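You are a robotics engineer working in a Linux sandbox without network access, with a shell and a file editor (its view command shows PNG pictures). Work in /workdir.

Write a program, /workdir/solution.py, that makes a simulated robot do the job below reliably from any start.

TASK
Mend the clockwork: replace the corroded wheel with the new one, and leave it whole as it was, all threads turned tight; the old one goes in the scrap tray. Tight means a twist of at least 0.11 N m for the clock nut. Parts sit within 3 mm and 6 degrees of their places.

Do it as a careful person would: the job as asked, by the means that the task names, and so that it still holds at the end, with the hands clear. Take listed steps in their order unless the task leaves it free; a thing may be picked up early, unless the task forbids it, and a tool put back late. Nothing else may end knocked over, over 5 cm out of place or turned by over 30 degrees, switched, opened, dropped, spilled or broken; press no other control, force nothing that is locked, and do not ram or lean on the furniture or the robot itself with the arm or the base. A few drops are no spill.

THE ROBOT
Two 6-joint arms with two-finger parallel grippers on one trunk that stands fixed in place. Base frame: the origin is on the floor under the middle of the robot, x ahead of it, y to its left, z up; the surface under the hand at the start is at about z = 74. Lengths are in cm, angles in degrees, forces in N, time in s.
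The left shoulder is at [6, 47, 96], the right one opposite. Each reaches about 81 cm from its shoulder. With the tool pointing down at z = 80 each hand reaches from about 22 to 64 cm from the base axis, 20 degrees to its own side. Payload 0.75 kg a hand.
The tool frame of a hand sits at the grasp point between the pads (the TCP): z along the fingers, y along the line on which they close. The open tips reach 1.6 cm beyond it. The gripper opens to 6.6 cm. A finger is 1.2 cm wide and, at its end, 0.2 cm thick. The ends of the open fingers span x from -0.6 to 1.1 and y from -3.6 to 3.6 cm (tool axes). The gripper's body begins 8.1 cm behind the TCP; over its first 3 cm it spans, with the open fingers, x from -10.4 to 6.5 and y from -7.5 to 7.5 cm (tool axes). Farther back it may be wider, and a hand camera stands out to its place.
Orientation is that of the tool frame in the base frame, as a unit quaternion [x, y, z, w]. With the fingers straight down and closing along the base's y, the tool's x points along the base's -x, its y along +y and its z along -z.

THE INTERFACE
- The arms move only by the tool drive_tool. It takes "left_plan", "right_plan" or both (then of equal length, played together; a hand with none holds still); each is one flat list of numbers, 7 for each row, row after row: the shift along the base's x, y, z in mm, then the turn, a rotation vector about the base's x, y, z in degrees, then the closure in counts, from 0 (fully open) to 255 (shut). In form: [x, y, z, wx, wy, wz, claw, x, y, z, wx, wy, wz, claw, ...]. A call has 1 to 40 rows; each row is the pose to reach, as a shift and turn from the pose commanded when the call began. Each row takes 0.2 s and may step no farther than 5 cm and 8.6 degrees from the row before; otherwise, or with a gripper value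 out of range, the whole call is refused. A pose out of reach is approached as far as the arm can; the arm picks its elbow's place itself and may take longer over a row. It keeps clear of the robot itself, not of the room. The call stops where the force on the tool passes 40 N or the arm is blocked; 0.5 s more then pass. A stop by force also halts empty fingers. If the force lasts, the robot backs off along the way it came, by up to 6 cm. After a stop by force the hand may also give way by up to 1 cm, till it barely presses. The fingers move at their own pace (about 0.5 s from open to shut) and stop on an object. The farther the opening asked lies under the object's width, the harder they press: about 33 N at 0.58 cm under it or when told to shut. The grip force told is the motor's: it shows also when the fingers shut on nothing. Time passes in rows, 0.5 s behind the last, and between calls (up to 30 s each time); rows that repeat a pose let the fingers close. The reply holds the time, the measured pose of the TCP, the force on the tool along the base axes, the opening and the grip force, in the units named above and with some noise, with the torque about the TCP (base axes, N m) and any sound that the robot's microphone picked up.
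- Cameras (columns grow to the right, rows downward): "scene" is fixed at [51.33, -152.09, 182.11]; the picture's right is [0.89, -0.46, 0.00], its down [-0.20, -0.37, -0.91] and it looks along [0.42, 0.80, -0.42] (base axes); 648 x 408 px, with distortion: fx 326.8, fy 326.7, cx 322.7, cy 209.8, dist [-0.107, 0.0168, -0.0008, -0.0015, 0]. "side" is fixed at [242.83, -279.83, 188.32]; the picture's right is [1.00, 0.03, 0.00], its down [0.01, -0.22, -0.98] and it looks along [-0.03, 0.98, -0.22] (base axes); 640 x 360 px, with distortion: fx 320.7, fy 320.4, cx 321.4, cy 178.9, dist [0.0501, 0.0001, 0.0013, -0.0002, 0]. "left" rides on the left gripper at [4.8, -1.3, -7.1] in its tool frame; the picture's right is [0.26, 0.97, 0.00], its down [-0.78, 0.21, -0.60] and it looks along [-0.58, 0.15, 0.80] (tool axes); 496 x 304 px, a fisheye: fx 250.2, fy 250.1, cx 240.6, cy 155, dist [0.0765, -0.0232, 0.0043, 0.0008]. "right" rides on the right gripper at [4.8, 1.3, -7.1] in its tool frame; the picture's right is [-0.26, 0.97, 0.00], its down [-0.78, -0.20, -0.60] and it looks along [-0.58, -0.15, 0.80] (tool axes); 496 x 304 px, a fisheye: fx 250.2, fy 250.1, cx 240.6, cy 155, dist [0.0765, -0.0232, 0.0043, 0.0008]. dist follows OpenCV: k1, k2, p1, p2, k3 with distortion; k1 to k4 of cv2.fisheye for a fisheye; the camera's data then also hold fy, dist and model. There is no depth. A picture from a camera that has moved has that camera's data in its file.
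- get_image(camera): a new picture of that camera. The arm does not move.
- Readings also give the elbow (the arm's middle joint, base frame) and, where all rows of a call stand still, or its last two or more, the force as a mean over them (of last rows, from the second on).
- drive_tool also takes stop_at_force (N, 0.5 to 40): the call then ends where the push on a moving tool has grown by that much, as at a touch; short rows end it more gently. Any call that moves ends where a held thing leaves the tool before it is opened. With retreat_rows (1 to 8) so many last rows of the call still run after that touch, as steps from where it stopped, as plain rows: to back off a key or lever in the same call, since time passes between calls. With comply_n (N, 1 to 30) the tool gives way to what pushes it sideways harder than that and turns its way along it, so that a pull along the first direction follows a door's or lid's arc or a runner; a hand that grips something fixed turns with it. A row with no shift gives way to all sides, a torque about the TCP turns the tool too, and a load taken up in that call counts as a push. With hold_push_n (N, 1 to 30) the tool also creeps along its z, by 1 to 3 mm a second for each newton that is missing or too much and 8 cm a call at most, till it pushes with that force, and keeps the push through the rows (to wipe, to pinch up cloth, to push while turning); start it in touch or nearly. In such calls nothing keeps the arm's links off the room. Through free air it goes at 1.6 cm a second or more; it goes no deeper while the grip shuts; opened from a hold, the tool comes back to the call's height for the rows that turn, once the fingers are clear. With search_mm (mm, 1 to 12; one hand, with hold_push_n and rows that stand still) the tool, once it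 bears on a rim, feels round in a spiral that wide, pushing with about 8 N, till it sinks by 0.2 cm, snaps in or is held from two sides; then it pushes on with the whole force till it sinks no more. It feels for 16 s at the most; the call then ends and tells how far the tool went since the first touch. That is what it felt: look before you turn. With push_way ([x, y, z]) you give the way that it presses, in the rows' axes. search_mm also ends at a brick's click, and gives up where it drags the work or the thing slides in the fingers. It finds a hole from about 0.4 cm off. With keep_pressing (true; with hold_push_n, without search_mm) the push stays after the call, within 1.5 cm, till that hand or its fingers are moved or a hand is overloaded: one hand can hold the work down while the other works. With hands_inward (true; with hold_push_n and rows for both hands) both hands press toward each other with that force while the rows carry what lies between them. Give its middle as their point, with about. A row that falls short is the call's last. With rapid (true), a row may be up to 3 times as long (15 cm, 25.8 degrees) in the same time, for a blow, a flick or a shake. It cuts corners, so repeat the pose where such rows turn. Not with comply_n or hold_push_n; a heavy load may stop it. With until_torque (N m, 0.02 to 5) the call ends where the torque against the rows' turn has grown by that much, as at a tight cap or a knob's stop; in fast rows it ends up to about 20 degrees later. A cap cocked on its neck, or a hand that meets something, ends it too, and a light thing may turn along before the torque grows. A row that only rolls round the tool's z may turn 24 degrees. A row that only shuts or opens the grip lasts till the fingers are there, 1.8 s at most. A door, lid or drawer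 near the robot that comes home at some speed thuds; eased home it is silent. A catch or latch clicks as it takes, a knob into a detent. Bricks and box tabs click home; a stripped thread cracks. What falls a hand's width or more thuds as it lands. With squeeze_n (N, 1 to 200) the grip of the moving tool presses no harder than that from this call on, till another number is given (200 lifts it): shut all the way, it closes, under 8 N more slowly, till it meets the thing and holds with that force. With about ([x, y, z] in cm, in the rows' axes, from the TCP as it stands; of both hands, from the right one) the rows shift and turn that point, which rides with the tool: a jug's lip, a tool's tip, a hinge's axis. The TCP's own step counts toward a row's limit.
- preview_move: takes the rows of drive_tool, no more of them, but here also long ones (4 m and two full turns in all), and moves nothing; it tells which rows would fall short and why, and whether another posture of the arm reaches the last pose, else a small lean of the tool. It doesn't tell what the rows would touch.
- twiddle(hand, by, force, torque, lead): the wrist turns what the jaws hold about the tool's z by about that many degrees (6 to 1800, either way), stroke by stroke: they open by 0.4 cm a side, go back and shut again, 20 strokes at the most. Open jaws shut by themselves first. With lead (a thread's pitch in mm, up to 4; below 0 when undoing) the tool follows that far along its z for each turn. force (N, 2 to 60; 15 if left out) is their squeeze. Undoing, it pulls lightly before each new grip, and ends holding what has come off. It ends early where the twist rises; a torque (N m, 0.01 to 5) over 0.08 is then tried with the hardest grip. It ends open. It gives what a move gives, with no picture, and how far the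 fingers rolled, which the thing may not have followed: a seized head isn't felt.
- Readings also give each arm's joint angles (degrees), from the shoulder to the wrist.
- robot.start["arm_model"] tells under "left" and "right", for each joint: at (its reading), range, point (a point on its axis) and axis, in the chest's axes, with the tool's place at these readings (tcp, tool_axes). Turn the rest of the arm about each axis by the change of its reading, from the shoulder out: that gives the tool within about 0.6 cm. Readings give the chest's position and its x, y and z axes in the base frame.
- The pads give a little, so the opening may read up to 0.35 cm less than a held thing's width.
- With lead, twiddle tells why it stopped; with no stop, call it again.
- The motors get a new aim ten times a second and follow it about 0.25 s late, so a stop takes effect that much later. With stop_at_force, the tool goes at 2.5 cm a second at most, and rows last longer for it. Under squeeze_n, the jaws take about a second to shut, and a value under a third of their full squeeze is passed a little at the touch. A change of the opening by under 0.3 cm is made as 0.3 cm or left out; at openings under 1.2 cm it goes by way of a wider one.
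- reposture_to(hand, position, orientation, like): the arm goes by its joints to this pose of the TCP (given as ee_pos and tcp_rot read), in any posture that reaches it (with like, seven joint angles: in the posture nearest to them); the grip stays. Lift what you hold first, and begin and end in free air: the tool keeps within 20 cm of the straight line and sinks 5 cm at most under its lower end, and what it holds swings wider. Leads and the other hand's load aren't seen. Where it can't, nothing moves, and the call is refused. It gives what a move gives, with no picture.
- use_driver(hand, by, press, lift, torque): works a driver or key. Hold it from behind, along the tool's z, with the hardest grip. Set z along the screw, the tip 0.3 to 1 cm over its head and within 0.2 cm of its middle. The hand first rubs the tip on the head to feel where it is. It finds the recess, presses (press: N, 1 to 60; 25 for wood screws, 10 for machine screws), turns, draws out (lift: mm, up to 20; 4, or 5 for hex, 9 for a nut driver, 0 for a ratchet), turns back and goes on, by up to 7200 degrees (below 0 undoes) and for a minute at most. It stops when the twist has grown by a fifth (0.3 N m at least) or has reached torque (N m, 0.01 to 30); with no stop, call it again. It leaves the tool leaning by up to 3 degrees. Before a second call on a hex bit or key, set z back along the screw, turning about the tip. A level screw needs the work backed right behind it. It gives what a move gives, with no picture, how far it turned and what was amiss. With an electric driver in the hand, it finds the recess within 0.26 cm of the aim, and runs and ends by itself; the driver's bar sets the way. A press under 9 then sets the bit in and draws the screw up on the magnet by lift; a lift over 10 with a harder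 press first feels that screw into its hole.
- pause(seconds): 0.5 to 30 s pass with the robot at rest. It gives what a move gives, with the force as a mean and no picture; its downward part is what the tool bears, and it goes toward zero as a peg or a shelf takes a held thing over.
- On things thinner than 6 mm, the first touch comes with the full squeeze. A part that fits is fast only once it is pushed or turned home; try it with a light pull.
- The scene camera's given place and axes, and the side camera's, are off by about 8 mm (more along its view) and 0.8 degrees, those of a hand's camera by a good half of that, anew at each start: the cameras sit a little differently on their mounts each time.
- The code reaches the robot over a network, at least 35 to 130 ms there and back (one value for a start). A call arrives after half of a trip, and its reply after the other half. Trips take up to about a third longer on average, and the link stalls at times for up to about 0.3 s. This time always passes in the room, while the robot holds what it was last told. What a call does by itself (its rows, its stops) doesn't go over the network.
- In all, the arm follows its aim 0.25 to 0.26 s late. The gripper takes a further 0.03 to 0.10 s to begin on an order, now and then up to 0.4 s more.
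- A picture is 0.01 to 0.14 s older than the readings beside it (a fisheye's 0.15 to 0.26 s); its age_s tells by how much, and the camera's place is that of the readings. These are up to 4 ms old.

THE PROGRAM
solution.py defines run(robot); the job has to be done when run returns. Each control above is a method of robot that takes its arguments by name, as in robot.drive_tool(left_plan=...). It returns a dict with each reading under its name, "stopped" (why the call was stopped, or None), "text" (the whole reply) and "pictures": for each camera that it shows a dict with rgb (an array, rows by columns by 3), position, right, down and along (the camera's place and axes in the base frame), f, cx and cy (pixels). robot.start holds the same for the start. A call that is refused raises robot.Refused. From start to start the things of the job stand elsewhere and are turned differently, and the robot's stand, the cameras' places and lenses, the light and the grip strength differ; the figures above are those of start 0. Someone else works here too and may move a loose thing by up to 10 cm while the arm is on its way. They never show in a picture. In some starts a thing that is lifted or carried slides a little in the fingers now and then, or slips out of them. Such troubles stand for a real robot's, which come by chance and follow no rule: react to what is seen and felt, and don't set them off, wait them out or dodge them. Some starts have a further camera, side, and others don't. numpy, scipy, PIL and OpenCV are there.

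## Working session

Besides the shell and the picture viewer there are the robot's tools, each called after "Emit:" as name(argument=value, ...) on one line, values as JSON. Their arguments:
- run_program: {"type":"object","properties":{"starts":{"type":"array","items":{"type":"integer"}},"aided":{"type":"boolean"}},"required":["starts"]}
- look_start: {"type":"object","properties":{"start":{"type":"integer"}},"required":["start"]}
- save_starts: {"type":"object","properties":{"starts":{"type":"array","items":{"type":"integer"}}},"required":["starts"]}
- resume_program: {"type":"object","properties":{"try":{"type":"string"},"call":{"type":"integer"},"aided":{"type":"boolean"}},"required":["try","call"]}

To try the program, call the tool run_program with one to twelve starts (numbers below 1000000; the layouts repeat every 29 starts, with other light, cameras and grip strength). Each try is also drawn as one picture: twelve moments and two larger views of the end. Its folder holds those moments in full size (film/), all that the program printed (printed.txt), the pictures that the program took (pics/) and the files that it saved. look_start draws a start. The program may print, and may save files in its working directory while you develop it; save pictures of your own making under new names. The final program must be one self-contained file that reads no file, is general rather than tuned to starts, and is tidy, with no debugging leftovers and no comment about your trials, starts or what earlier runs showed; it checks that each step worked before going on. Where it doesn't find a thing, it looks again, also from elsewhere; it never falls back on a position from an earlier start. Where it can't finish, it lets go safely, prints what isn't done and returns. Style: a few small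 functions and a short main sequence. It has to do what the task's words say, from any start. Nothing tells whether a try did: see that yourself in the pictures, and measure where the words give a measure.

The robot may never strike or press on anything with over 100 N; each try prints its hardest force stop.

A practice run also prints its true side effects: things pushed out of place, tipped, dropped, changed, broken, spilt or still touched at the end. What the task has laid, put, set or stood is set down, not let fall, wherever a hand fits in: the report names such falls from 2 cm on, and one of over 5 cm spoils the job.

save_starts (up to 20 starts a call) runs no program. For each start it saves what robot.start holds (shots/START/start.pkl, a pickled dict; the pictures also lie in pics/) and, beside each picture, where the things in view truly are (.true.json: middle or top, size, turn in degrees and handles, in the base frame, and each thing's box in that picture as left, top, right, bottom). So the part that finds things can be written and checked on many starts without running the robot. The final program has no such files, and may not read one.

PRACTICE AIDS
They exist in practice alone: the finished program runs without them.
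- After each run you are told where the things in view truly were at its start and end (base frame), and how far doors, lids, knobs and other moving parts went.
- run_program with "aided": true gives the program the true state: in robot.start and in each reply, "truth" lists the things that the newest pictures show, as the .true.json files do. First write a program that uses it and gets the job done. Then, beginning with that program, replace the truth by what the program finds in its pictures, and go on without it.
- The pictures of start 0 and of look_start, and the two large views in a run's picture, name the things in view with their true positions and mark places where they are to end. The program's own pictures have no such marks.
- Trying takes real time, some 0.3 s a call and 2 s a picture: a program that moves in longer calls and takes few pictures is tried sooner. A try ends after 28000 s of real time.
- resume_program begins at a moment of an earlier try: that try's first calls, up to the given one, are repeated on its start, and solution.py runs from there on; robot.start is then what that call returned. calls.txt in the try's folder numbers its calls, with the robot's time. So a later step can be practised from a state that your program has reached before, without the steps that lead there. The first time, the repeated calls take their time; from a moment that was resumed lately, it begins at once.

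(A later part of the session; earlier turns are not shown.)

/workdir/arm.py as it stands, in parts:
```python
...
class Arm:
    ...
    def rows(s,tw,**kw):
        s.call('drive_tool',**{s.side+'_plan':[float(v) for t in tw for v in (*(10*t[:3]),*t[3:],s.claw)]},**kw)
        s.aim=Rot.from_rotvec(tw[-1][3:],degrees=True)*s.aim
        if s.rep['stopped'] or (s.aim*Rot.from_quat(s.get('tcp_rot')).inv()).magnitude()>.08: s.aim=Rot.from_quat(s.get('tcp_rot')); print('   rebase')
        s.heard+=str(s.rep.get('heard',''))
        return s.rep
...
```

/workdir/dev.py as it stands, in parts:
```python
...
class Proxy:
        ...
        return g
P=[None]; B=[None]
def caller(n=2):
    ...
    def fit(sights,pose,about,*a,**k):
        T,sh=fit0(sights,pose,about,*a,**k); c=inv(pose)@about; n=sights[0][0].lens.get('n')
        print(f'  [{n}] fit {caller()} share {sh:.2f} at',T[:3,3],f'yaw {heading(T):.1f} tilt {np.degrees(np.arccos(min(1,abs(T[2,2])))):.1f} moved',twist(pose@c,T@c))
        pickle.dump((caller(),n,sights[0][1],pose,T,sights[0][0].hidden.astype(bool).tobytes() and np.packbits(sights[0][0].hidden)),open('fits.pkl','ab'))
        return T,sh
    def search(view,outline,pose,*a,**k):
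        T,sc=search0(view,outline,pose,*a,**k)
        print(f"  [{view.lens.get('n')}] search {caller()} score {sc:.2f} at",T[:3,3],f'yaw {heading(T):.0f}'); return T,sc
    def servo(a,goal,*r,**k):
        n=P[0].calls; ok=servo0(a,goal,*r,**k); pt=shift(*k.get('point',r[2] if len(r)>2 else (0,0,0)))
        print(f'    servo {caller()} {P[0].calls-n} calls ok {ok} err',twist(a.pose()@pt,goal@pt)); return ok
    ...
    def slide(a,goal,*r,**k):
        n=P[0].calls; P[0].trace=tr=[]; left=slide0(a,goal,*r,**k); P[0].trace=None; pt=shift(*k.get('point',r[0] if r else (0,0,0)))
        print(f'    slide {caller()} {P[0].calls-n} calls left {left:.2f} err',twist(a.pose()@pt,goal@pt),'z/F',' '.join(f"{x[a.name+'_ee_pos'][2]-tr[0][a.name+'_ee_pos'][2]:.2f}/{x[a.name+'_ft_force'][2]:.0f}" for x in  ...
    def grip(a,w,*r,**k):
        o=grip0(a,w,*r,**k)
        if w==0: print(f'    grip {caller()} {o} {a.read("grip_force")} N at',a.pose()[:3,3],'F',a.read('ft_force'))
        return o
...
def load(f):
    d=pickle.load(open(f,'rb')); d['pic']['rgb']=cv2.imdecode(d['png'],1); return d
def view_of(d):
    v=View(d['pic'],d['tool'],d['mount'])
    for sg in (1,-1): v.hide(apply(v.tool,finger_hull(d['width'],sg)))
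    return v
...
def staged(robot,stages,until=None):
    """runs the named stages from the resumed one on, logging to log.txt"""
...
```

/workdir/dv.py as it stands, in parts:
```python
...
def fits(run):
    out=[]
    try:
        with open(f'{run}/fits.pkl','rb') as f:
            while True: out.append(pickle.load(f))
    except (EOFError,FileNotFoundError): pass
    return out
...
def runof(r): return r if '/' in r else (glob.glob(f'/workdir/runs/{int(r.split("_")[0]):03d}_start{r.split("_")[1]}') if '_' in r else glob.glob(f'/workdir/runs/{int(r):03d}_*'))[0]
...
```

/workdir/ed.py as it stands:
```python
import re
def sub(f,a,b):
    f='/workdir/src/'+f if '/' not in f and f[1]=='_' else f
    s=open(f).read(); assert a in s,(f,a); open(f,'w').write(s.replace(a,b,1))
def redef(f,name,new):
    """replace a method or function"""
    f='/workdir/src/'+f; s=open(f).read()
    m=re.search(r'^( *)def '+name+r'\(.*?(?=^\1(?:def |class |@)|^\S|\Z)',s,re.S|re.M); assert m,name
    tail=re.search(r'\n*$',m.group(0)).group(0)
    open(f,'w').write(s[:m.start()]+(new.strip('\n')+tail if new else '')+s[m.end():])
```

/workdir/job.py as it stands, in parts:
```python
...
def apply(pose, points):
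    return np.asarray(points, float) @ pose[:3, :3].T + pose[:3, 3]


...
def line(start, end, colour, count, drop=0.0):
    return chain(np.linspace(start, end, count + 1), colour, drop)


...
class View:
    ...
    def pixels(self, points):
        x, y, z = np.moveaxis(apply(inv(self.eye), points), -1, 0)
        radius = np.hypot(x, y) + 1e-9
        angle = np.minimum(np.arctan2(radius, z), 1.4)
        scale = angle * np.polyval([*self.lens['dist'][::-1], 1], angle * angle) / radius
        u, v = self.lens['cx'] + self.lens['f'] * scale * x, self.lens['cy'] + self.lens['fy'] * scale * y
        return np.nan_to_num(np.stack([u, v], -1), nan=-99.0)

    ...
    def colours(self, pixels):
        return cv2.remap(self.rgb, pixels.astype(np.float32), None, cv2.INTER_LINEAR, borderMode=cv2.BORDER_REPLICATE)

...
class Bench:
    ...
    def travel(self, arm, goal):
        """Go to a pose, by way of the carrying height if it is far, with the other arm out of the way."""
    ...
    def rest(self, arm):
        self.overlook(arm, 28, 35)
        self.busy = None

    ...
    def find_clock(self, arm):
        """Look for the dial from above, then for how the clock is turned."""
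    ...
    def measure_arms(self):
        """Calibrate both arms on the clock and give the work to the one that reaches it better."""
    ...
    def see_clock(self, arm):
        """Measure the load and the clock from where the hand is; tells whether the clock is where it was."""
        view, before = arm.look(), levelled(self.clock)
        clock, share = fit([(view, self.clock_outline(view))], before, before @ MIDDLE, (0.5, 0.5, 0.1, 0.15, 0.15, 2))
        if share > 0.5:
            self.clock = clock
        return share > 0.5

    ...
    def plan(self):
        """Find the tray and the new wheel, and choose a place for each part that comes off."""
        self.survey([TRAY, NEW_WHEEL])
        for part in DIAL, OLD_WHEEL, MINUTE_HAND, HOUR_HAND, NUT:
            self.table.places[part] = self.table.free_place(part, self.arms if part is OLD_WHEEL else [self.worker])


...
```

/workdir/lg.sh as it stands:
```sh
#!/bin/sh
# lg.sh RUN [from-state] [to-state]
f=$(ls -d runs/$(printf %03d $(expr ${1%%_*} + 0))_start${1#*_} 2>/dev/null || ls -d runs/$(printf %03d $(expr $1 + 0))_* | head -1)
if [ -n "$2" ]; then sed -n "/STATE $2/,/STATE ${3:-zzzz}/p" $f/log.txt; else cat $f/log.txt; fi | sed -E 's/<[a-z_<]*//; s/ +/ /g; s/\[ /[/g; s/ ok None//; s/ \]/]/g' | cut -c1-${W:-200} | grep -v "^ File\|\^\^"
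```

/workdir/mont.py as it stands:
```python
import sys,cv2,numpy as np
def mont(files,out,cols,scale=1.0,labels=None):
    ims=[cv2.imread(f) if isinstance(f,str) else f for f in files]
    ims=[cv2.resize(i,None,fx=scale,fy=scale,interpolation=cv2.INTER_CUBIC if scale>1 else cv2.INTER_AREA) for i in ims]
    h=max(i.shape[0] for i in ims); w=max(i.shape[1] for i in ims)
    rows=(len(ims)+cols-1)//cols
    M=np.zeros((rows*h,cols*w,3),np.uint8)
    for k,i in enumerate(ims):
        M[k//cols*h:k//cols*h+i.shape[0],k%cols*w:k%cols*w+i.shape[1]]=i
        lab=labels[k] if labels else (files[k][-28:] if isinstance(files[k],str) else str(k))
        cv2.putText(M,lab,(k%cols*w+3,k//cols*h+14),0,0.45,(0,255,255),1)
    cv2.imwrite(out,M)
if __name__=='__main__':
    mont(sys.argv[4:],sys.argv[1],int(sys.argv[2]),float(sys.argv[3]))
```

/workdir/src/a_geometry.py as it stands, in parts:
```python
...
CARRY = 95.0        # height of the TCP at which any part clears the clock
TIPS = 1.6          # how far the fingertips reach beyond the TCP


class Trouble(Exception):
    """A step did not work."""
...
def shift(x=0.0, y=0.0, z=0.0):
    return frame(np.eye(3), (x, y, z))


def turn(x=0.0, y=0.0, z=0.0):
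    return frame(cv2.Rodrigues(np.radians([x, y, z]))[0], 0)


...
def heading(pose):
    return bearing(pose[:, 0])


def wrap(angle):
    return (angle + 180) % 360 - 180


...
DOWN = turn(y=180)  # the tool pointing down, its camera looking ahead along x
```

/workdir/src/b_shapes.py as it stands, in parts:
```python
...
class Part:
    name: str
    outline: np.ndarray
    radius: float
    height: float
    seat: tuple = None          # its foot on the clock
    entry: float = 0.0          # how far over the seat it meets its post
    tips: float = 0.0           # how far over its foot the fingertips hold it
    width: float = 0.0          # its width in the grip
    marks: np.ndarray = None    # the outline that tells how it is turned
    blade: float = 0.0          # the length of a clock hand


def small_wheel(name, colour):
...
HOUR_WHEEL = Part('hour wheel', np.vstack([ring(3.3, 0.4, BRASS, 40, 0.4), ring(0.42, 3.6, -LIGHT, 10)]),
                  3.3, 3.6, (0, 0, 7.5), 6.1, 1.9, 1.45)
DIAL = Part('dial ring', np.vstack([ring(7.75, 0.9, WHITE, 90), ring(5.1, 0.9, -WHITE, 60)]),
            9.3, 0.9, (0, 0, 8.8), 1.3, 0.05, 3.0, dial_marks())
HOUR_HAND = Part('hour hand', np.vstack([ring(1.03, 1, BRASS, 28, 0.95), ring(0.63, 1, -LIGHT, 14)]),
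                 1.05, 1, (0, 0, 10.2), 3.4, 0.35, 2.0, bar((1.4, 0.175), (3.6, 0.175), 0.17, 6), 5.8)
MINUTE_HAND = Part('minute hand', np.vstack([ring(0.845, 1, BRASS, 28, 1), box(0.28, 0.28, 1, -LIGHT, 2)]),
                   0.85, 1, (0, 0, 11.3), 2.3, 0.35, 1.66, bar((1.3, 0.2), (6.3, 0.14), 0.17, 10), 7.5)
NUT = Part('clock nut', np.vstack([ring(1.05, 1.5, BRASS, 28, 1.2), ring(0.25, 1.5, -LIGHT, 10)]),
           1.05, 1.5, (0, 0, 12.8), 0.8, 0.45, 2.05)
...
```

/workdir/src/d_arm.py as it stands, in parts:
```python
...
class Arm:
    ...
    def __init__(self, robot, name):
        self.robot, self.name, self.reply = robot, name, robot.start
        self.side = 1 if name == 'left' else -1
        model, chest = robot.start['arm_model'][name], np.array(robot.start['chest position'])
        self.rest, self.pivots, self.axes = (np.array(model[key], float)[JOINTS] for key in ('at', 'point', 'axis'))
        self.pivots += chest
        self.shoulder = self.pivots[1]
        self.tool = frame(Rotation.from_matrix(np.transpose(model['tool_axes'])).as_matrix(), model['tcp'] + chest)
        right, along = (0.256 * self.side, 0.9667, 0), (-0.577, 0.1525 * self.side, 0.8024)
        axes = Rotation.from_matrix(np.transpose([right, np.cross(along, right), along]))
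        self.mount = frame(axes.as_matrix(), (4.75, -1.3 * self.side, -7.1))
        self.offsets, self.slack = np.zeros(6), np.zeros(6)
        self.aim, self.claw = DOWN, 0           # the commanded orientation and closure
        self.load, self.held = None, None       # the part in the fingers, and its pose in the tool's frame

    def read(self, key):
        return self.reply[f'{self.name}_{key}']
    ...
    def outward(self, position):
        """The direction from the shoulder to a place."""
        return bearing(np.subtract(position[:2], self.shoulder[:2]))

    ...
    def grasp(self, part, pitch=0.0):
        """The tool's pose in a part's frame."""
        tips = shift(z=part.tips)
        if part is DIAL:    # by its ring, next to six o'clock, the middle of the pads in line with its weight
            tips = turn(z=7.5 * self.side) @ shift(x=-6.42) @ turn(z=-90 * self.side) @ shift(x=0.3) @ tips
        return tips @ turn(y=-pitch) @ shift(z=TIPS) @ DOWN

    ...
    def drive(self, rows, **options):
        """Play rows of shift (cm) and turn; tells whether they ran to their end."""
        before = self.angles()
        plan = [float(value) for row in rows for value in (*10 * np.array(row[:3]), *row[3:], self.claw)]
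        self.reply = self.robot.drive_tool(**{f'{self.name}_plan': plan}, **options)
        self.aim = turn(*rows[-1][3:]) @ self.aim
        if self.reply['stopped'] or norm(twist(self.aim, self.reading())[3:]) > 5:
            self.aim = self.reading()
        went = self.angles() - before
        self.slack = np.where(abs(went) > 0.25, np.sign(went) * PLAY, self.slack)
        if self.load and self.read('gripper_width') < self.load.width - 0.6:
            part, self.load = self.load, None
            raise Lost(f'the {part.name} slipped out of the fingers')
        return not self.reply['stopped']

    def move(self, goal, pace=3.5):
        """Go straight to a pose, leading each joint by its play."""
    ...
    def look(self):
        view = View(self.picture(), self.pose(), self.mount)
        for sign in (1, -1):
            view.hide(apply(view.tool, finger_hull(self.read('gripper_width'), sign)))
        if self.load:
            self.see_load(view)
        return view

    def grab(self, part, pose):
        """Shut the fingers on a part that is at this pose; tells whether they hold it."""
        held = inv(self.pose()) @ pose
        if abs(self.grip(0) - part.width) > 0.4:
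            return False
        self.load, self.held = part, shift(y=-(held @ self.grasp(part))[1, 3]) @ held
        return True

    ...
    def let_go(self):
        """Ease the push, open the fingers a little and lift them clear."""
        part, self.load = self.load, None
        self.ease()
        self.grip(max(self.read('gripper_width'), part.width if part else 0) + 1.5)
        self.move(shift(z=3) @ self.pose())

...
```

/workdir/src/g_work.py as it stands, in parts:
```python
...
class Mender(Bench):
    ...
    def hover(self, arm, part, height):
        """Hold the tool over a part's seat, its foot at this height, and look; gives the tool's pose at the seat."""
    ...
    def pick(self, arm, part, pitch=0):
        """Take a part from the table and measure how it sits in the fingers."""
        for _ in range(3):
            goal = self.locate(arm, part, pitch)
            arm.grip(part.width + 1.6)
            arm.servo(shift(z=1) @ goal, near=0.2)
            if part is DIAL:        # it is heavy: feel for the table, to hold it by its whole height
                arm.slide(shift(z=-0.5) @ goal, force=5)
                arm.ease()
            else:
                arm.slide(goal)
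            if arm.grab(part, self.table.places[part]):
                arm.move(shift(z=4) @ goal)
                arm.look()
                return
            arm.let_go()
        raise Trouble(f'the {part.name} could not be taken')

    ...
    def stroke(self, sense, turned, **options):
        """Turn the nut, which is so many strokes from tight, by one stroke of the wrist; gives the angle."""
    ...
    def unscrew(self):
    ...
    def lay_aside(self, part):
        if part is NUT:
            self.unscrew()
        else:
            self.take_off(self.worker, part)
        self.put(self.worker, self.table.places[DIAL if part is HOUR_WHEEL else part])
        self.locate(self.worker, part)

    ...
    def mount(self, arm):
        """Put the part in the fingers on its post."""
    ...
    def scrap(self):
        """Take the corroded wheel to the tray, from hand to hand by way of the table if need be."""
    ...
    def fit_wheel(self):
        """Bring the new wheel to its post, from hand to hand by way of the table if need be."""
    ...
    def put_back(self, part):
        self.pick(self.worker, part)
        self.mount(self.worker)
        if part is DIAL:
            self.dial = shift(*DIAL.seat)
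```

```bash
cd /workdir && W=260 ./lg.sh 38 | grep -v "search se"; python3 dv.py 38 3 2.2 3 4 9 10 16 17 c
```

```text
resumed /workdir/runs/036_start3/state_on_hour_hand.pkl
 truth clock movement [43.0, -9.1, 80.8] yaw -18 tilt 0 z [74.0, 87.6]
 truth hour wheel [43.0, -9.1, 83.3] yaw -23 tilt 0 z [81.5, 85.1]
 truth new wheel [41.1, -5.3, 81.7] yaw 39 tilt 0 z [80.8, 82.5]
 truth dial ring [43.7, -9.3, 83.2] yaw -18 tilt 0 z [82.8, 83.7]
 truth minute hand [35.6, -28.3, 74.5] yaw 34 tilt 0 z [74.0, 75.0]
 truth hour hand [45.3, -9.5, 84.8] yaw -8 tilt 0 z [84.3, 85.3]
 truth clock nut [29.8, -26.3, 74.7] yaw 104 tilt 0 z [74.0, 75.5]
 truth corroded wheel [52.3, -35.8, 75.3] yaw 269 tilt 0 z [74.4, 76.1]
 truth scrap tray [52.0, -36.0, 75.2] yaw 0 tilt 0 z [74.0, 76.4]
 [0] search sight score 1.00 at [33.24 -29.8 73.93] yaw 34
 [0] fit settle share 0.97 at [33.29 -29.8 73.9] yaw 34.3 tilt 0.0 moved [0.05 0. -0.03 0.01 -0.01 -0.08]
 [0] fit settle share 1.00 at [33.3 -29.79 73.87] yaw 34.4 tilt 0.0 moved [0.01 0. -0.03 0.01 -0.01 0.13]
 servo pick 3 calls err [0.02 -0.04 -0.09 0.91 -1.1 -0.15]
 slide pick 5 calls left -0.04 err [-0.1 -0.09 0.04 0.53 -0.35 -0.46] z/F 0.00/-0 -0.14/1 -0.41/2 -0.70/1 -0.87/1
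 grip grab 1.66 22.9 N at [33.4 -29.64 75.78] F [-1.9, -2.1, 1.3]
 truth minute hand [35.7, -28.5, 78.9] yaw 33 tilt 1 z [78.3, 79.5]
 [1] fit settle share 0.93 at [33.42 -29.83 78.09] yaw 33.7 tilt 0.5 moved [-0.03 -0. -0.08 -0.41 0.54 -0.03]
 [1] fit settle share 0.96 at [33.42 -29.83 78.08] yaw 32.9 tilt 0.4 moved [0. 0. -0.01 -0.06 -0.07 0.71]
 servo aim 0 calls err [0.09 0.12 -0.02 -0.02 -0.06 0.33]
 truth minute hand [45.9, -10.2, 89.7] yaw -18 tilt 1 z [89.1, 90.3]
 [2] fit settle share 0.64 at [43.14 -8.94 88.9] yaw -18.0 tilt 0.2 moved [-0.09 0.07 0.05 -0.02 0.11 0.04]
 [2] fit settle share 0.79 at [43.13 -8.92 88.93] yaw -18.0 tilt 0.4 moved [-0.01 0.02 0.03 0.05 0.12 1.02]
 [2] fit see_clock share 0.98 at [43.28 -8.75 73.97] yaw -17.8 tilt 0.0 moved [0.05 0.06 -0.03 0. 0.02 -0.08]
 servo aim 1 calls err [0.02 -0.02 0.03 -0.8 0.04 -0.33]
 truth minute hand [46.0, -10.1, 89.1] yaw -18 tilt 1 z [88.5, 89.7]
 [3] fit settle share 0.64 at [43.26 -8.72 88.34] yaw -17.5 tilt 0.9 moved [-0.01 0.01 0.01 -0.22 -0.61 -0.01]
 [3] fit settle share 0.79 at [43.27 -8.72 88.32] yaw -17.7 tilt 0.7 moved [0.01 0. -0.03 0.04 0.26 0.81]
 [3] fit see_clock share 0.91 at [43.29 -8.72 73.87] yaw -17.6 tilt 0.0 moved [0.01 0.03 -0.13 0.01 0.02 0.21]
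 servo aim 1 calls err [-0.02 0. 0.01 -0.71 0.52 0.11]
 slide mount 15 calls left 0.23 err [-0.09 0.07 -0.23 -1.49 1.38 -0.13] z/F 0.00/1 -0.25/1 -0.72/1 -0.88/1 -1.00/-0 -1.06/1 -1.32/1 -1.46/2 -1.75/0 -1.95/0 -2.21/2 -2.49/1 -2.66/4 -2.67/6 -2.69/11
 truth minute hand [46.1, -10.1, 85.9] yaw -17 tilt 2 z [85.3, 86.6]
 truth hour hand [45.3, -9.4, 84.9] yaw -7 tilt 1 z [84.3, 85.5]
 [4] fit settle share 0.29 at [43.37 -8.83 85.08] yaw -17.4 tilt 2.0 moved [-0.01 0.04 -0.02 0.22 0.36 0.12]
 [4] fit settle share 0.50 at [43.36 -8.82 85.09] yaw -17.3 tilt 1.9 moved [0. 0.01 0.01 0.13 0.43 0.57]
 [4] fit see_clock share 0.95 at [43.32 -8.76 73.93] yaw -17.7 tilt 0.0 moved [0.03 -0.04 -0.07 0.01 0.01 -0.06]
GAPS [0.07 -0.01 -0.13] [0.07 -0.01 -0.13] [0.07 -0.01 -0.13]
=== STATE on_minute_hand t=742.5 calls 42
 truth minute hand [46.1, -10.2, 85.8] yaw -19 tilt 2 z [85.1, 86.4]
 truth hour hand [45.3, -9.5, 84.8] yaw -9 tilt 2 z [84.2, 85.4]
 [5] search sight score 1.00 at [30.14 -25.99 73.99] yaw 45
 [5] fit settle share 0.89 at [30.12 -25.9 73.97] yaw 45.0 tilt 0.0 moved [-0.03 0.09 -0.02 0. -0.01 -0.]
 servo pick 1 calls err [-0.08 0.03 -0.14 0.01 -0.12 -0.36]
 slide pick 5 calls left -0.01 err [-0.04 0.05 0.01 -0.16 0.21 -0.05] z/F 0.00/2 -0.26/2 -0.42/2 -0.70/2 -0.88/2
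 grip grab 2.07 23.0 N at [30.12 -25.92 75.99] F [0.5, -1.0, 4.3]
 truth clock nut [30.0, -26.2, 79.0] yaw 104 tilt 0 z [78.2, 79.7]
 [6] fit settle share 1.00 at [30.37 -25.76 78.13] yaw 44.4 tilt 1.2 moved [0.05 0.04 -0.07 0.67 -0.95 -0.01]
 servo aim 0 calls err [0.04 0.07 0.07 0.22 -0.13 -0.09]
 truth clock nut [43.0, -9.4, 89.8] yaw 105 tilt 1 z [89.0, 90.6]
 [7] fit settle share 0.77 at [43.28 -8.82 88.84] yaw 45.6 tilt 0.3 moved [-0. -0.07 -0.02 0.03 0.09 -0.23]
 [7] fit see_clock share 0.98 at [43.21 -8.7 73.87] yaw -17.8 tilt 0.1 moved [-0.09 0.06 -0.13 -0.02 0.12 -0.09]
 servo aim 1 calls err [-0.02 -0. -0.02 -0.21 -0.12 -0.17]
 truth clock nut [42.9, -9.2, 89.2] yaw 106 tilt 1 z [88.5, 90.0]
 [8] fit settle share 0.70 at [43.27 -8.69 88.26] yaw 46.0 tilt 0.5 moved [-0.07 -0.07 -0.03 -0.12 0.25 -0.]
 [8] fit see_clock share 0.96 at [43.19 -8.61 73.89] yaw -17.7 tilt 0.1 moved [-0.02 0.08 -0.11 0.04 0.14 0.11]
 servo aim 2 calls err [-0. 0.04 0.15 0.28 -0.49 -0.08]
 slide mount 6 calls left 0.18 err [-0.1 -0.02 -0.18 0.16 -0.17 0.47] z/F 0.00/1 -0.21/2 -0.37/1 -0.55/1 -0.77/1 -0.84/8
 truth clock nut [43.0, -9.1, 87.6] yaw 106 tilt 0 z [86.8, 88.3]
 [9] fit settle share 0.77 at [43.31 -8.6 86.63] yaw 45.4 tilt 0.8 moved [-0.1 -0.1 0.05 0.78 -0.79 0.04]
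 [9] fit see_clock share 0.99 at [43.26 -8.66 73.95] yaw -17.8 tilt 0.1 moved [0.07 -0.04 -0.05 -0.01 0.12 -0.15]
GAPS [0.06 0.02 -0.12] [0.06 0.02 -0.12] [0.06 0.02 -0.12]
=== STATE on_clock_nut t=774.2 calls 74
 roll -165 -> q6 -164.8 at [42.98 -8.61 90.54] F [1.7, 1.5, -1.5] T [-0.03, 0.04, -0.06] 3.59
 servo stroke 4 calls err [-0.04 -0. 0.02 -0.01 -0.03 0.09]
 grip stroke 2.0 22.8 N at [43.33 -8.64 88.8] F [-1.9, -3.3, 0.6]
 roll 330 -> q6 164.5 at [43.26 -8.57 88.73] F [-3.0, -4.1, 0.2] T [0.11, 0.03, 0.08] 2.0
STROKE 7 329.4 None ['stopped', 'text', 'clock', 'left_ee_pos', 'left_tcp_rot', 'left_ft_force', 'left_wrist_torque', 'left_gripper_width', 'left_grip_force', 'left_joint angles', 'left_elbow', 'right_ee_pos', 'right_tcp_rot', 'right_ft_force', 'right_wrist_to
 truth minute hand [46.1, -10.2, 85.7] yaw -19 tilt 2 z [85.1, 86.4]
 truth hour hand [45.3, -9.5, 84.8] yaw -8 tilt 2 z [84.2, 85.4]
 truth clock nut [43.0, -9.1, 87.5] yaw 135 tilt 0 z [86.7, 88.2]
 roll -330 -> q6 -164.3 at [43.35 -8.5 88.62] F [1.7, 1.4, 0.2] T [0.01, 0.04, -0.05] 3.4
 servo stroke 1 calls err [0.01 0.08 0.11 0.35 -0.53 -0.23]
 grip stroke 2.0 23.0 N at [43.23 -8.69 88.63] F [1.9, 2.6, -0.2]
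 roll 330 -> q6 164.4 at [43.17 -8.67 88.58] F [1.8, 2.3, -2.1] T [0.09, 0.08, 0.07] 2.0
STROKE 6 329.1 None ['stopped', 'text', 'clock', 'left_ee_pos', 'left_tcp_rot', 'left_ft_force', 'left_wrist_torque', 'left_gripper_width', 'left_grip_force', 'left_joint angles', 'left_elbow', 'right_ee_pos', 'right_tcp_rot', 'right_ft_force', 'right_wrist_to
 truth minute hand [46.1, -10.2, 85.7] yaw -18 tilt 3 z [85.0, 86.4]
 truth hour hand [45.3, -9.4, 84.8] yaw -8 tilt 3 z [84.1, 85.4]
 truth clock nut [43.0, -9.1, 87.4] yaw 168 tilt 0 z [86.7, 88.2]
 roll -330 -> q6 -164.6 at [43.27 -8.85 88.73] F [-2.7, -2.6, -1.0] T [0.07, -0.01, -0.05] 3.4
 servo stroke 1 calls err [0.01 -0.02 0.07 0.22 -0.45 -0.09]
 grip stroke 2.04 23.0 N at [43.29 -8.67 88.59] F [1.4, 0.6, 0.2]
 roll 330 -> q6 164.6 at [43.23 -8.65 88.54] F [2.6, 1.5, 0.1] T [-0.11, 0.01, 0.1] 2.0
STROKE 5 329.1 None ['stopped', 'text', 'clock', 'left_ee_pos', 'left_tcp_rot', 'left_ft_force', 'left_wrist_torque', 'left_gripper_width', 'left_grip_force', 'left_joint angles', 'left_elbow', 'right_ee_pos', 'right_tcp_rot', 'right_ft_force', 'right_wrist_to
 truth clock nut [43.0, -9.1, 87.3] yaw 202 tilt 0 z [86.6, 88.1]
 roll -330 -> q6 -164.5 at [43.04 -8.59 88.47] F [-1.0, -0.4, -0.1] T [0.01, -0.03, -0.09] 3.4
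 servo stroke 4 calls err [0.05 -0.05 0.03 0.24 -0.55 -0.49]
 grip stroke 2.04 23.3 N at [43.26 -8.66 88.57] F [1.3, 1.0, 0.5]
 roll 330 -> q6 164.3 at [43.25 -8.59 88.48] F [1.2, 1.6, -1.6] T [0.1, -0.12, 0.1] 2.0
STROKE 4 329.5 None ['stopped', 'text', 'clock', 'left_ee_pos', 'left_tcp_rot', 'left_ft_force', 'left_wrist_torque', 'left_gripper_width', 'left_grip_force', 'left_joint angles', 'left_elbow', 'right_ee_pos', 'right_tcp_rot', 'right_ft_force', 'right_wrist_to
 truth clock nut [43.0, -9.1, 87.3] yaw 238 tilt 0 z [86.5, 88.0]
 roll -329 -> q6 -164.3 at [43.18 -8.74 88.5] F [1.2, 0.8, -0.7] T [-0.03, 0.06, -0.09] 3.4
 servo stroke 2 calls err [0.01 0. 0.01 0.19 -0.35 0.]
 grip stroke 2.04 23.4 N at [43.32 -8.65 88.6] F [-4.6, -5.2, -0.3]
 roll 329 -> q6 164.2 at [43.28 -8.58 88.51] F [-3.5, -2.9, 0.4] T [0.02, -0.04, 0.09] 2.0
STROKE 3 328.6 None ['stopped', 'text', 'clock', 'left_ee_pos', 'left_tcp_rot', 'left_ft_force', 'left_wrist_torque', 'left_gripper_width', 'left_grip_force', 'left_joint angles', 'left_elbow', 'right_ee_pos', 'right_tcp_rot', 'right_ft_force', 'right_wrist_to
 truth hour hand [45.3, -9.4, 84.8] yaw -8 tilt 3 z [84.1, 85.5]
 truth clock nut [43.0, -9.1, 87.2] yaw -85 tilt 0 z [86.4, 87.9]
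 roll -330 -> q6 -164.5 at [43.32 -8.6 88.46] F [-3.1, -3.2, -0.1] T [0.04, -0.02, -0.07] 3.4
 servo stroke 0 calls err [-0.02 -0.06 -0.01 0.25 -0.57 0.]
 grip stroke 2.04 23.6 N at [43.33 -8.63 88.49] F [-4.6, -3.3, 0.5]
 roll 330 -> q6 164.3 at [43.26 -8.56 88.39] F [-3.2, -2.3, -0.4] T [-0.04, -0.02, 0.09] 2.0
STROKE 2 328.8 None ['stopped', 'text', 'clock', 'left_ee_pos', 'left_tcp_rot', 'left_ft_force', 'left_wrist_torque', 'left_gripper_width', 'left_grip_force', 'left_joint angles', 'left_elbow', 'right_ee_pos', 'right_tcp_rot', 'right_ft_force', 'right_wrist_to
 truth minute hand [46.1, -10.1, 85.8] yaw -18 tilt 1 z [85.2, 86.4]
 truth hour hand [45.3, -9.4, 84.8] yaw -8 tilt 1 z [84.2, 85.4]
 truth clock nut [43.0, -9.1, 87.1] yaw -48 tilt 0 z [86.4, 87.9]
 roll -329 -> q6 -164.2 at [43.42 -8.59 88.38] F [-0.6, -0.3, -0.2] T [0.04, -0.03, -0.06] 3.4
 servo stroke 2 calls err [0.04 -0.09 -0.1 0.44 -0.41 -0.05]
 grip stroke 2.04 23.0 N at [43.32 -8.64 88.45] F [1.9, 1.8, 0.5]
 >> drive_tool stopped in row 14 (right hand): the torque grew by the amount asked; the commanded pose is now the measured one
 roll 330 -> q6 86.7 at [43.11 -8.67 88.43] F [-2.4, -1.4, -0.4] T [0.02, -0.04, -0.23] 2.0
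STROKE 1 251.2 stopped in row 14 (right hand): the torque grew by the amount asked; the commanded pose is now the measured one ['stopped', 'text', 'clock', 'left_ee_pos', 'left_tcp_rot', 'left_ft_force', 'left_wrist_torque', 'left_gripper_width', 'left_grip_fo
 truth minute hand [45.9, -10.5, 85.8] yaw -26 tilt 0 z [85.3, 86.3]
 truth hour hand [45.3, -9.6, 84.8] yaw -12 tilt 0 z [84.3, 85.3]
 truth clock nut [43.0, -9.1, 87.1] yaw 66 tilt 0 z [86.3, 87.8]
[0.03, -0.02, -0.07]
 truth minute hand [46.0, -10.5, 85.8] yaw -26 tilt 0 z [85.3, 86.3]
 truth hour hand [45.3, -9.6, 84.8] yaw -11 tilt 0 z [84.3, 85.3]
=== STATE tight t=875.0 calls 128
```

View /workdir/v/m1.png

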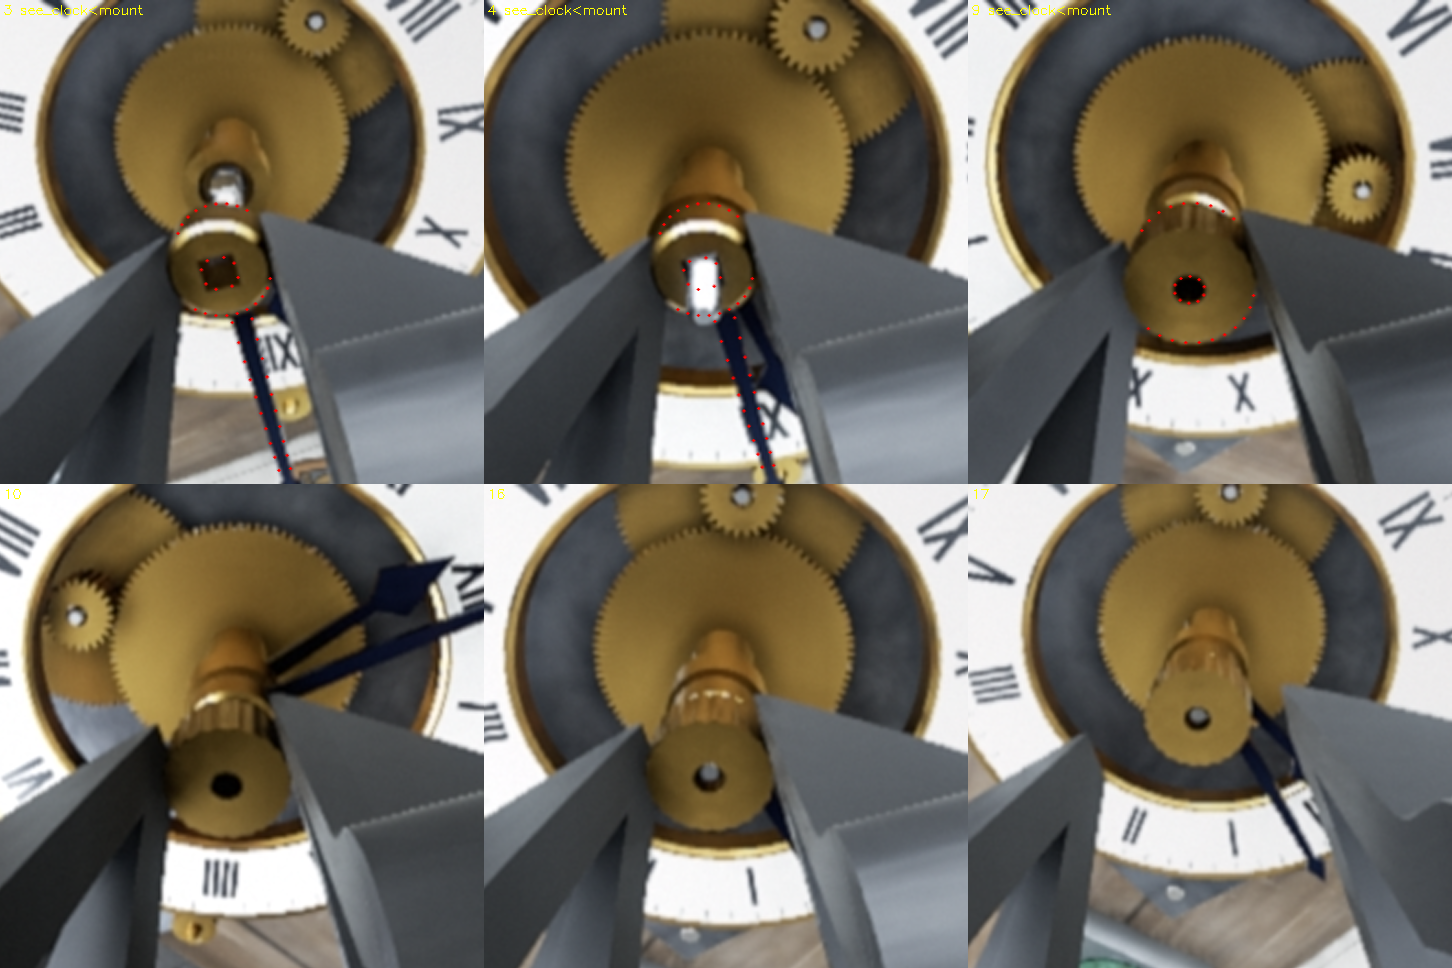

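```bash
cd /workdir && cat > t8.py <<'E'
from dv import *
def rect(run,n,part,z,ext=(-1.5,8,-2,2),sc=80):
    run=runof(run); d=load(f'{run}/snap_{n:03d}.pkl'); v=view_of(d); F=[f for f in fits(run) if f[1]==n]; T=F[-1][4]
    xs=np.arange(ext[0],ext[1],1/sc); ys=np.arange(ext[3],ext[2],-1/sc); X,Y=np.meshgrid(xs,ys)
    px=v.pixels(apply(T,np.stack([X,Y,0*X+z],-1))); im=np.ascontiguousarray(v.colours(px)[...,::-1].astype(np.uint8))
    for x in range(0,8): cv2.line(im,(int((x-ext[0])*sc),0),(int((x-ext[0])*sc),im.shape[0]),(0,255,0),1)
    for y in (-1,-.5,.5,1): cv2.line(im,(0,int((ext[3]-y)*sc)),(im.shape[1],int((ext[3]-y)*sc)),(0,255,255),1)
    return im
cv2.imwrite('v/m1.png',np.vstack([rect('36',22,HOUR_HAND,0.17),rect('38',0,MINUTE_HAND,0.17)]))
E
python3 t8.py
```

```text
(no output)
```

View /workdir/v/m1.png

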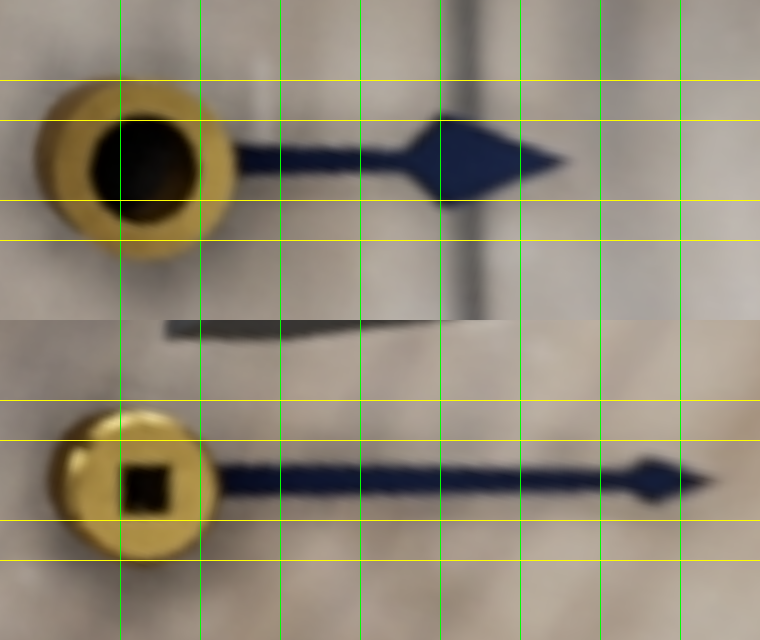

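```bash
cd /workdir && cat > e1.py <<'E'
from ed import *
sub('b_shapes.py',"    blade: float = 0.0          # the length of a clock hand\n","    blade: float = 0.0          # the length of a clock hand\n    spade: tuple = None         # where a clock hand is widest, and its width there\n")
sub('b_shapes.py',"0.17, 6), 5.8)","0.17, 6), 5.8, (4.1, 1.2))")
sub('b_shapes.py',"0.17, 10), 7.5)","0.17, 10), 7.5, (6.6, 0.6))")
sub('d_arm.py',"        self.load, self.held = None, None       # the part in the fingers, and its pose in the tool's frame\n",
"        self.load, self.held = None, None       # the part in the fingers, and its pose in the tool's frame\n        self.snapped = False                    # whether a snap was heard since the last grip\n")
sub('d_arm.py',"        self.aim = turn(*rows[-1][3:]) @ self.aim\n","        self.aim = turn(*rows[-1][3:]) @ self.aim\n        self.snapped |= 'heard: snap' in self.reply['text']\n")
sub('d_arm.py',"        self.load, self.held = part, shift(y=-(held @ self.grasp(part))[1, 3]) @ held\n","        self.load, self.held, self.snapped = part, shift(y=-(held @ self.grasp(part))[1, 3]) @ held, False\n")
sub('g_work.py',"        arm.slide(goal)\n        if arm.grab(part, self.seat(arm, part)):","        arm.slide(goal)\n        arm.servo(goal, near=0.25, level=1)\n        if arm.grab(part, self.seat(arm, part)):")
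sub('g_work.py',"            else:\n                arm.slide(goal)\n","            else:\n                arm.slide(goal)\n                arm.servo(goal, near=0.25, level=1)\n")
open('src/g_work.py','a').write('''
    def press_home(self):
        """Press the hour hand onto its pipe with the fingertips, unless it has snapped on already."""
        arm = self.worker
        for _ in range(3):
            if arm.snapped:
                return
            self.hover(arm, HOUR_HAND, 14)
            top = self.seat(arm, HOUR_HAND) @ shift(z=HOUR_HAND.height + TIPS) @ DOWN
            arm.grip(1.35)
            arm.servo(shift(z=0.8) @ top, near=0.06)
            left = [arm.slide(shift(z=-1) @ top, force=force, free=0.4) for force in (10, 17, 24, 30) if not arm.snapped]
            arm.slide(shift(z=1) @ top, force=40, free=0)
            if arm.snapped or abs(left[-1] - 1) < 0.25:
                return
        raise Trouble('the hour hand is not pressed home')

    def tighten(self):
        """Run the nut down till it stops the wrist twice; one that stops early is undone and set again."""
        arm = self.worker
        for _ in range(3):
            angle = 0
            while angle < 3300:
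                angle += self.stroke(1, max(0, 7 - angle / 330), until_torque=TIGHT)
                if arm.reply['stopped']:
                    break
            arm.let_go()
            if 1400 < angle < 3300:
                return
            self.unscrew()
            self.mount(arm)
        raise Trouble('the nut does not turn tight')

    def hand_angle(self, part):
        """How far a clock hand points past twelve, seen from the side."""
        arm = self.worker
        for side in 50, -50, 0:
            seat = self.seat(arm, part)
            across = np.copysign(side, wrap(arm.outward(seat[:3, 3]) - heading(seat)) * side)
            self.travel(arm, seat @ turn(z=across) @ shift(z=17.5 - part.seat[2]) @ DOWN)
            if not self.see_clock(arm):
                self.find_clock(arm)
                continue
            view, seat = arm.look(), self.seat(arm, part)
            pose, score = search(view, part.marks, seat, 0, 0.13, np.arange(-30, 30, 0.5))
            pose, share = fit([(view, part.marks)], pose, pose, (0.01, 0.02, 0.02, 0.1, 0.5, 5), (3, 2, 2))
            if min(score, share) > 0.5:
                return wrap(heading(pose) - heading(seat))
        raise Trouble(f'the {part.name} does not show on the dial')

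    def set_hand(self, part):
        """Bring a clock hand to twelve by closing the fingers round its spade."""
        arm, (radius, width) = self.worker, part.spade
        for _ in range(4):
            if abs(self.hand_angle(part)) < 2.5:
                return
            goal = self.seat(arm, part) @ shift(x=radius, z=TIPS - 0.3) @ DOWN
            arm.grip(5)
            self.travel(arm, shift(z=4) @ goal)
            arm.servo(shift(z=1) @ goal, near=0.15)
            arm.slide(goal)
            arm.servo(goal, near=0.07, level=0.2)
            arm.grip(width + 0.1)
            arm.grip(3)
            arm.move(shift(z=4) @ goal)
        if abs(self.hand_angle(part)) > 5:
            raise Trouble(f'the {part.name} does not point to twelve')
''')
sub('a_geometry.py',"TIPS = 1.6          # how far the fingertips reach beyond the TCP\n","TIPS = 1.6          # how far the fingertips reach beyond the TCP\nTIGHT = 0.13        # the twist at which the nut is left, N m\n")
E
python3 e1.py && ./build.sh && cat > solution.py <<'E'
import sys; sys.path.insert(0,'/workdir')
from dev import *
nm=lambda p:p.name.replace(' ','_')
S=[('arms',lambda b:b.measure_arms()),('plan',lambda b:b.plan())]
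S+=[('off_'+nm(p),lambda b,p=p:b.lay_aside(p)) for p in (NUT,MINUTE_HAND,HOUR_HAND,DIAL,HOUR_WHEEL)]
S+=[('scrap',lambda b:b.scrap()),('wheel',lambda b:b.fit_wheel())]
S+=[('on_'+nm(p),lambda b,p=p:b.put_back(p)) for p in (HOUR_WHEEL,DIAL,HOUR_HAND)]
S+=[('press',lambda b:b.press_home()),('set_hour',lambda b:b.set_hand(HOUR_HAND))]
S+=[('on_'+nm(p),lambda b,p=p:b.put_back(p)) for p in (MINUTE_HAND,NUT)]
S+=[('tight',lambda b:b.tighten()),('set_minute',lambda b:b.set_hand(MINUTE_HAND)),('check_hour',lambda b:b.set_hand(HOUR_HAND)),('rest',lambda b:b.rest(b.worker))]
def run(robot): staged(robot,S)
E
```

```text
(no output)
```

Emit:
resume_program(try="036_start3", call=643, aided=true)

```text
start 3: the program ran to its end; ended at 703 s after 0 calls; force stops 0; side effects: none; picture: runs/039_start3/film.png
truly, at the start (base frame, cm): clock movement middle [43.0, -9.1, 80.8], turned -108.0 degrees; hour wheel middle [43.0, -9.1, 83.3], turned -108.0 degrees; new wheel middle [37.1, 14.3, 74.9], turned -37.0 degrees; dial ring middle [43.6, -9.3, 83.2], turned -108.0 degrees; minute hand middle [46.1, -10.1, 85.8], turned -108.0 degrees; hour hand middle [45.2, -9.8, 84.7], turned -108.0 degrees; clock nut middle [43.0, -9.1, 87.1], turned -108.0 degrees; corroded wheel middle [41.1, -5.4, 81.7], turned -108.0 degrees; scrap tray top [52.0, -36.0, 74.4], turned -90.0 degrees; scrap tray middle [52.0, -36.0, 75.2], turned -90.0 degrees
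truly, at the end (base frame, cm): clock movement middle [43.0, -9.1, 80.8], turned -108.0 degrees; hour wheel middle [43.0, -9.1, 83.3], turned -113.0 degrees; new wheel middle [41.1, -5.3, 81.7], turned -51.0 degrees; dial ring middle [43.7, -9.3, 83.2], turned -108.0 degrees; minute hand middle [35.6, -28.3, 74.5], turned -56.0 degrees; hour hand middle [45.3, -9.5, 84.8], turned -98.0 degrees; clock nut middle [29.8, -26.3, 74.7], turned 14.0 degrees; corroded wheel middle [52.3, -35.8, 75.3], turned 179.0 degrees; scrap tray top [52.0, -36.0, 74.4], turned -90.0 degrees; scrap tray middle [52.0, -36.0, 75.2], turned -90.0 degrees; leaflet middle [71.3, -25.0, 87.3], turned -92.0 degrees
done on_hour_hand AttributeError("'Arm' object has no attribute 'snapped'") calls 0 pics 0 real 0
```

```bash
cd /workdir && sed -i 's/^P=\[None\]; B=\[None\]/P=[None]; B=[None]; Arm.snapped=False/' dev.py
```

```text
(no output)
```

Emit:
resume_program(try="036_start3", call=643, aided=true)

```text
start 3: the program ran to its end; ended at 817 s after 112 calls; force stops 0; side effects: none; picture: runs/040_start3/film.png
truly, at the start (base frame, cm): clock movement middle [43.0, -9.1, 80.8], turned -108.0 degrees; hour wheel middle [43.0, -9.1, 83.3], turned -108.0 degrees; new wheel middle [37.1, 14.3, 74.9], turned -37.0 degrees; dial ring middle [43.6, -9.3, 83.2], turned -108.0 degrees; minute hand middle [46.1, -10.1, 85.8], turned -108.0 degrees; hour hand middle [45.2, -9.8, 84.7], turned -108.0 degrees; clock nut middle [43.0, -9.1, 87.1], turned -108.0 degrees; corroded wheel middle [41.1, -5.4, 81.7], turned -108.0 degrees; scrap tray top [52.0, -36.0, 74.4], turned -90.0 degrees; scrap tray middle [52.0, -36.0, 75.2], turned -90.0 degrees
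truly, at the end (base frame, cm): clock movement middle [43.0, -9.1, 80.8], turned -108.0 degrees; hour wheel middle [43.0, -9.1, 83.3], turned -113.0 degrees; new wheel middle [41.1, -5.3, 81.7], turned -51.0 degrees; dial ring middle [43.7, -9.3, 83.2], turned -108.0 degrees; minute hand middle [35.6, -28.3, 74.5], turned -56.0 degrees; hour hand middle [45.3, -9.5, 84.7], turned -99.0 degrees; clock nut middle [29.8, -26.3, 74.7], turned 14.0 degrees; corroded wheel middle [52.3, -35.8, 75.3], turned 179.0 degrees; scrap tray top [52.0, -36.0, 74.4], turned -90.0 degrees; scrap tray middle [52.0, -36.0, 75.2], turned -90.0 degrees; leaflet middle [71.3, -25.0, 87.3], turned -92.0 degrees
done press Trouble('the hour hand does not point to twelve') calls 112 pics 11 real 135
```

```bash
cd /workdir && W=260 ./lg.sh 40 | grep -v "search se\|see_clock"; python3 dv.py 40 3 2.2 0 2 4 c
```

```text
resumed /workdir/runs/036_start3/state_on_hour_hand.pkl
 truth clock movement [43.0, -9.1, 80.8] yaw -18 tilt 0 z [74.0, 87.6]
 truth hour wheel [43.0, -9.1, 83.3] yaw -23 tilt 0 z [81.5, 85.1]
 truth new wheel [41.1, -5.3, 81.7] yaw 39 tilt 0 z [80.8, 82.5]
 truth dial ring [43.7, -9.3, 83.2] yaw -18 tilt 0 z [82.8, 83.7]
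 truth minute hand [35.6, -28.3, 74.5] yaw 34 tilt 0 z [74.0, 75.0]
 truth hour hand [45.3, -9.5, 84.8] yaw -8 tilt 0 z [84.3, 85.3]
 truth clock nut [29.8, -26.3, 74.7] yaw 104 tilt 0 z [74.0, 75.5]
 truth corroded wheel [52.3, -35.8, 75.3] yaw 269 tilt 0 z [74.4, 76.1]
 truth scrap tray [52.0, -36.0, 75.2] yaw 0 tilt 0 z [74.0, 76.4]
 servo press_home 3 calls err [-0.03 -0.04 0.06 0.54 -0.48 0.18]
 slide press_home 6 calls left 0.95 err [0.06 -0.04 -0.95 0.13 -0.16 -0.21] z/F 0.00/1 -0.22/1 -0.61/1 -0.66/4 -0.66/6 -0.68/10
 >> drive_tool heard: snap
 slide press_home 5 calls left 0.85 err [0.05 -0.08 -0.85 -0.58 0.43 -0.05] z/F 0.00/13 0.00/12 0.00/15 -0.09/15 -0.08/19
 slide press_home 17 calls left 0.06 err [0.04 0.42 0.06 1. -1.12 0.27] z/F 0.00/16 0.00/16 0.00/13 0.01/6 0.00/3 0.03/2 0.02/1 0.08/0 0.28/0 0.32/-1 0.47/-1 0.58/-1 0.69/-2 0.81/-1 0.95/-2 1.05/-1 1.12/-3
=== STATE press t=729.7 calls 34
 truth hour hand [45.3, -9.5, 84.7] yaw -9 tilt 0 z [84.2, 85.2]
 [2] search hand_angle score 0.98 at [43.29 -8.67 84.15] yaw -8
 [2] fit hand_angle share 0.82 at [43.29 -8.67 84.15] yaw -8.5 tilt 0.1 moved [0. 0. 0. -0. 0. -0.21]
 servo set_hand 1 calls err [0.11 0.01 0.1 0.15 -0.36 0.04]
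 slide set_hand 4 calls left -0.08 err [0.1 0.01 0.08 0.44 -0.75 0.07] z/F 0.00/0 -0.10/1 -0.49/-0 -0.66/-0
 servo set_hand 1 calls err [0.02 0.01 0.11 0.23 -0.6 0.07]
 [4] search hand_angle score 0.97 at [43.26 -8.66 84.18] yaw -9
 [4] fit hand_angle share 0.92 at [43.26 -8.66 84.18] yaw -8.5 tilt 0.1 moved [-0. -0. -0. 0. -0. 0.33]
 servo set_hand 2 calls err [0.03 -0.05 -0.05 0.53 -0.58 -0.98]
 slide set_hand 4 calls left -0.07 err [0.05 0.06 0.07 0.68 -0.49 0.02] z/F 0.00/0 -0.22/0 -0.53/0 -0.89/-1
 servo set_hand 1 calls err [0.01 0.03 0.07 0.47 -0.34 -0.2]
 [6] search hand_angle score 0.93 at [43.28 -8.67 84.15] yaw -8
 [6] fit hand_angle share 0.75 at [43.28 -8.67 84.15] yaw -8.6 tilt 0.1 moved [-0. -0. -0. -0. 0. -0.31]
 servo set_hand 1 calls err [0.03 0.01 -0.1 -0.17 -0.13 0.04]
 slide set_hand 4 calls left 0.01 err [-0.06 0.01 -0.01 0.33 -0.67 0.06] z/F 0.00/1 -0.44/1 -0.59/2 -0.87/1
 servo set_hand 0 calls err [-0.06 0.01 -0.01 0.33 -0.67 0.06]
 [8] search hand_angle score 0.89 at [43.27 -8.68 84.15] yaw -9
 [8] fit hand_angle share 1.00 at [43.27 -8.67 84.15] yaw -8.2 tilt 0.1 moved [0. 0. 0. 0. 0. 0.57]
 servo set_hand 2 calls err [-0.07 -0.03 -0.02 0.43 -0.46 -0.02]
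 slide set_hand 5 calls left -0.19 err [-0.06 -0.01 0.19 0.53 -0.59 0.05] z/F 0.00/1 -0.23/1 -0.31/1 -0.68/0 -1.09/1
 servo set_hand 0 calls err [-0.06 -0.01 0.19 0.53 -0.59 0.05]
 [10] search hand_angle score 0.97 at [43.27 -8.69 84.16] yaw -7
 [10] fit hand_angle share 1.00 at [43.27 -8.69 84.16] yaw -7.7 tilt 0.1 moved [-0. -0. -0. -0. 0. -0.37]
Traceback (most recent call last):
job.Trouble: the hour hand does not point to twelve
```

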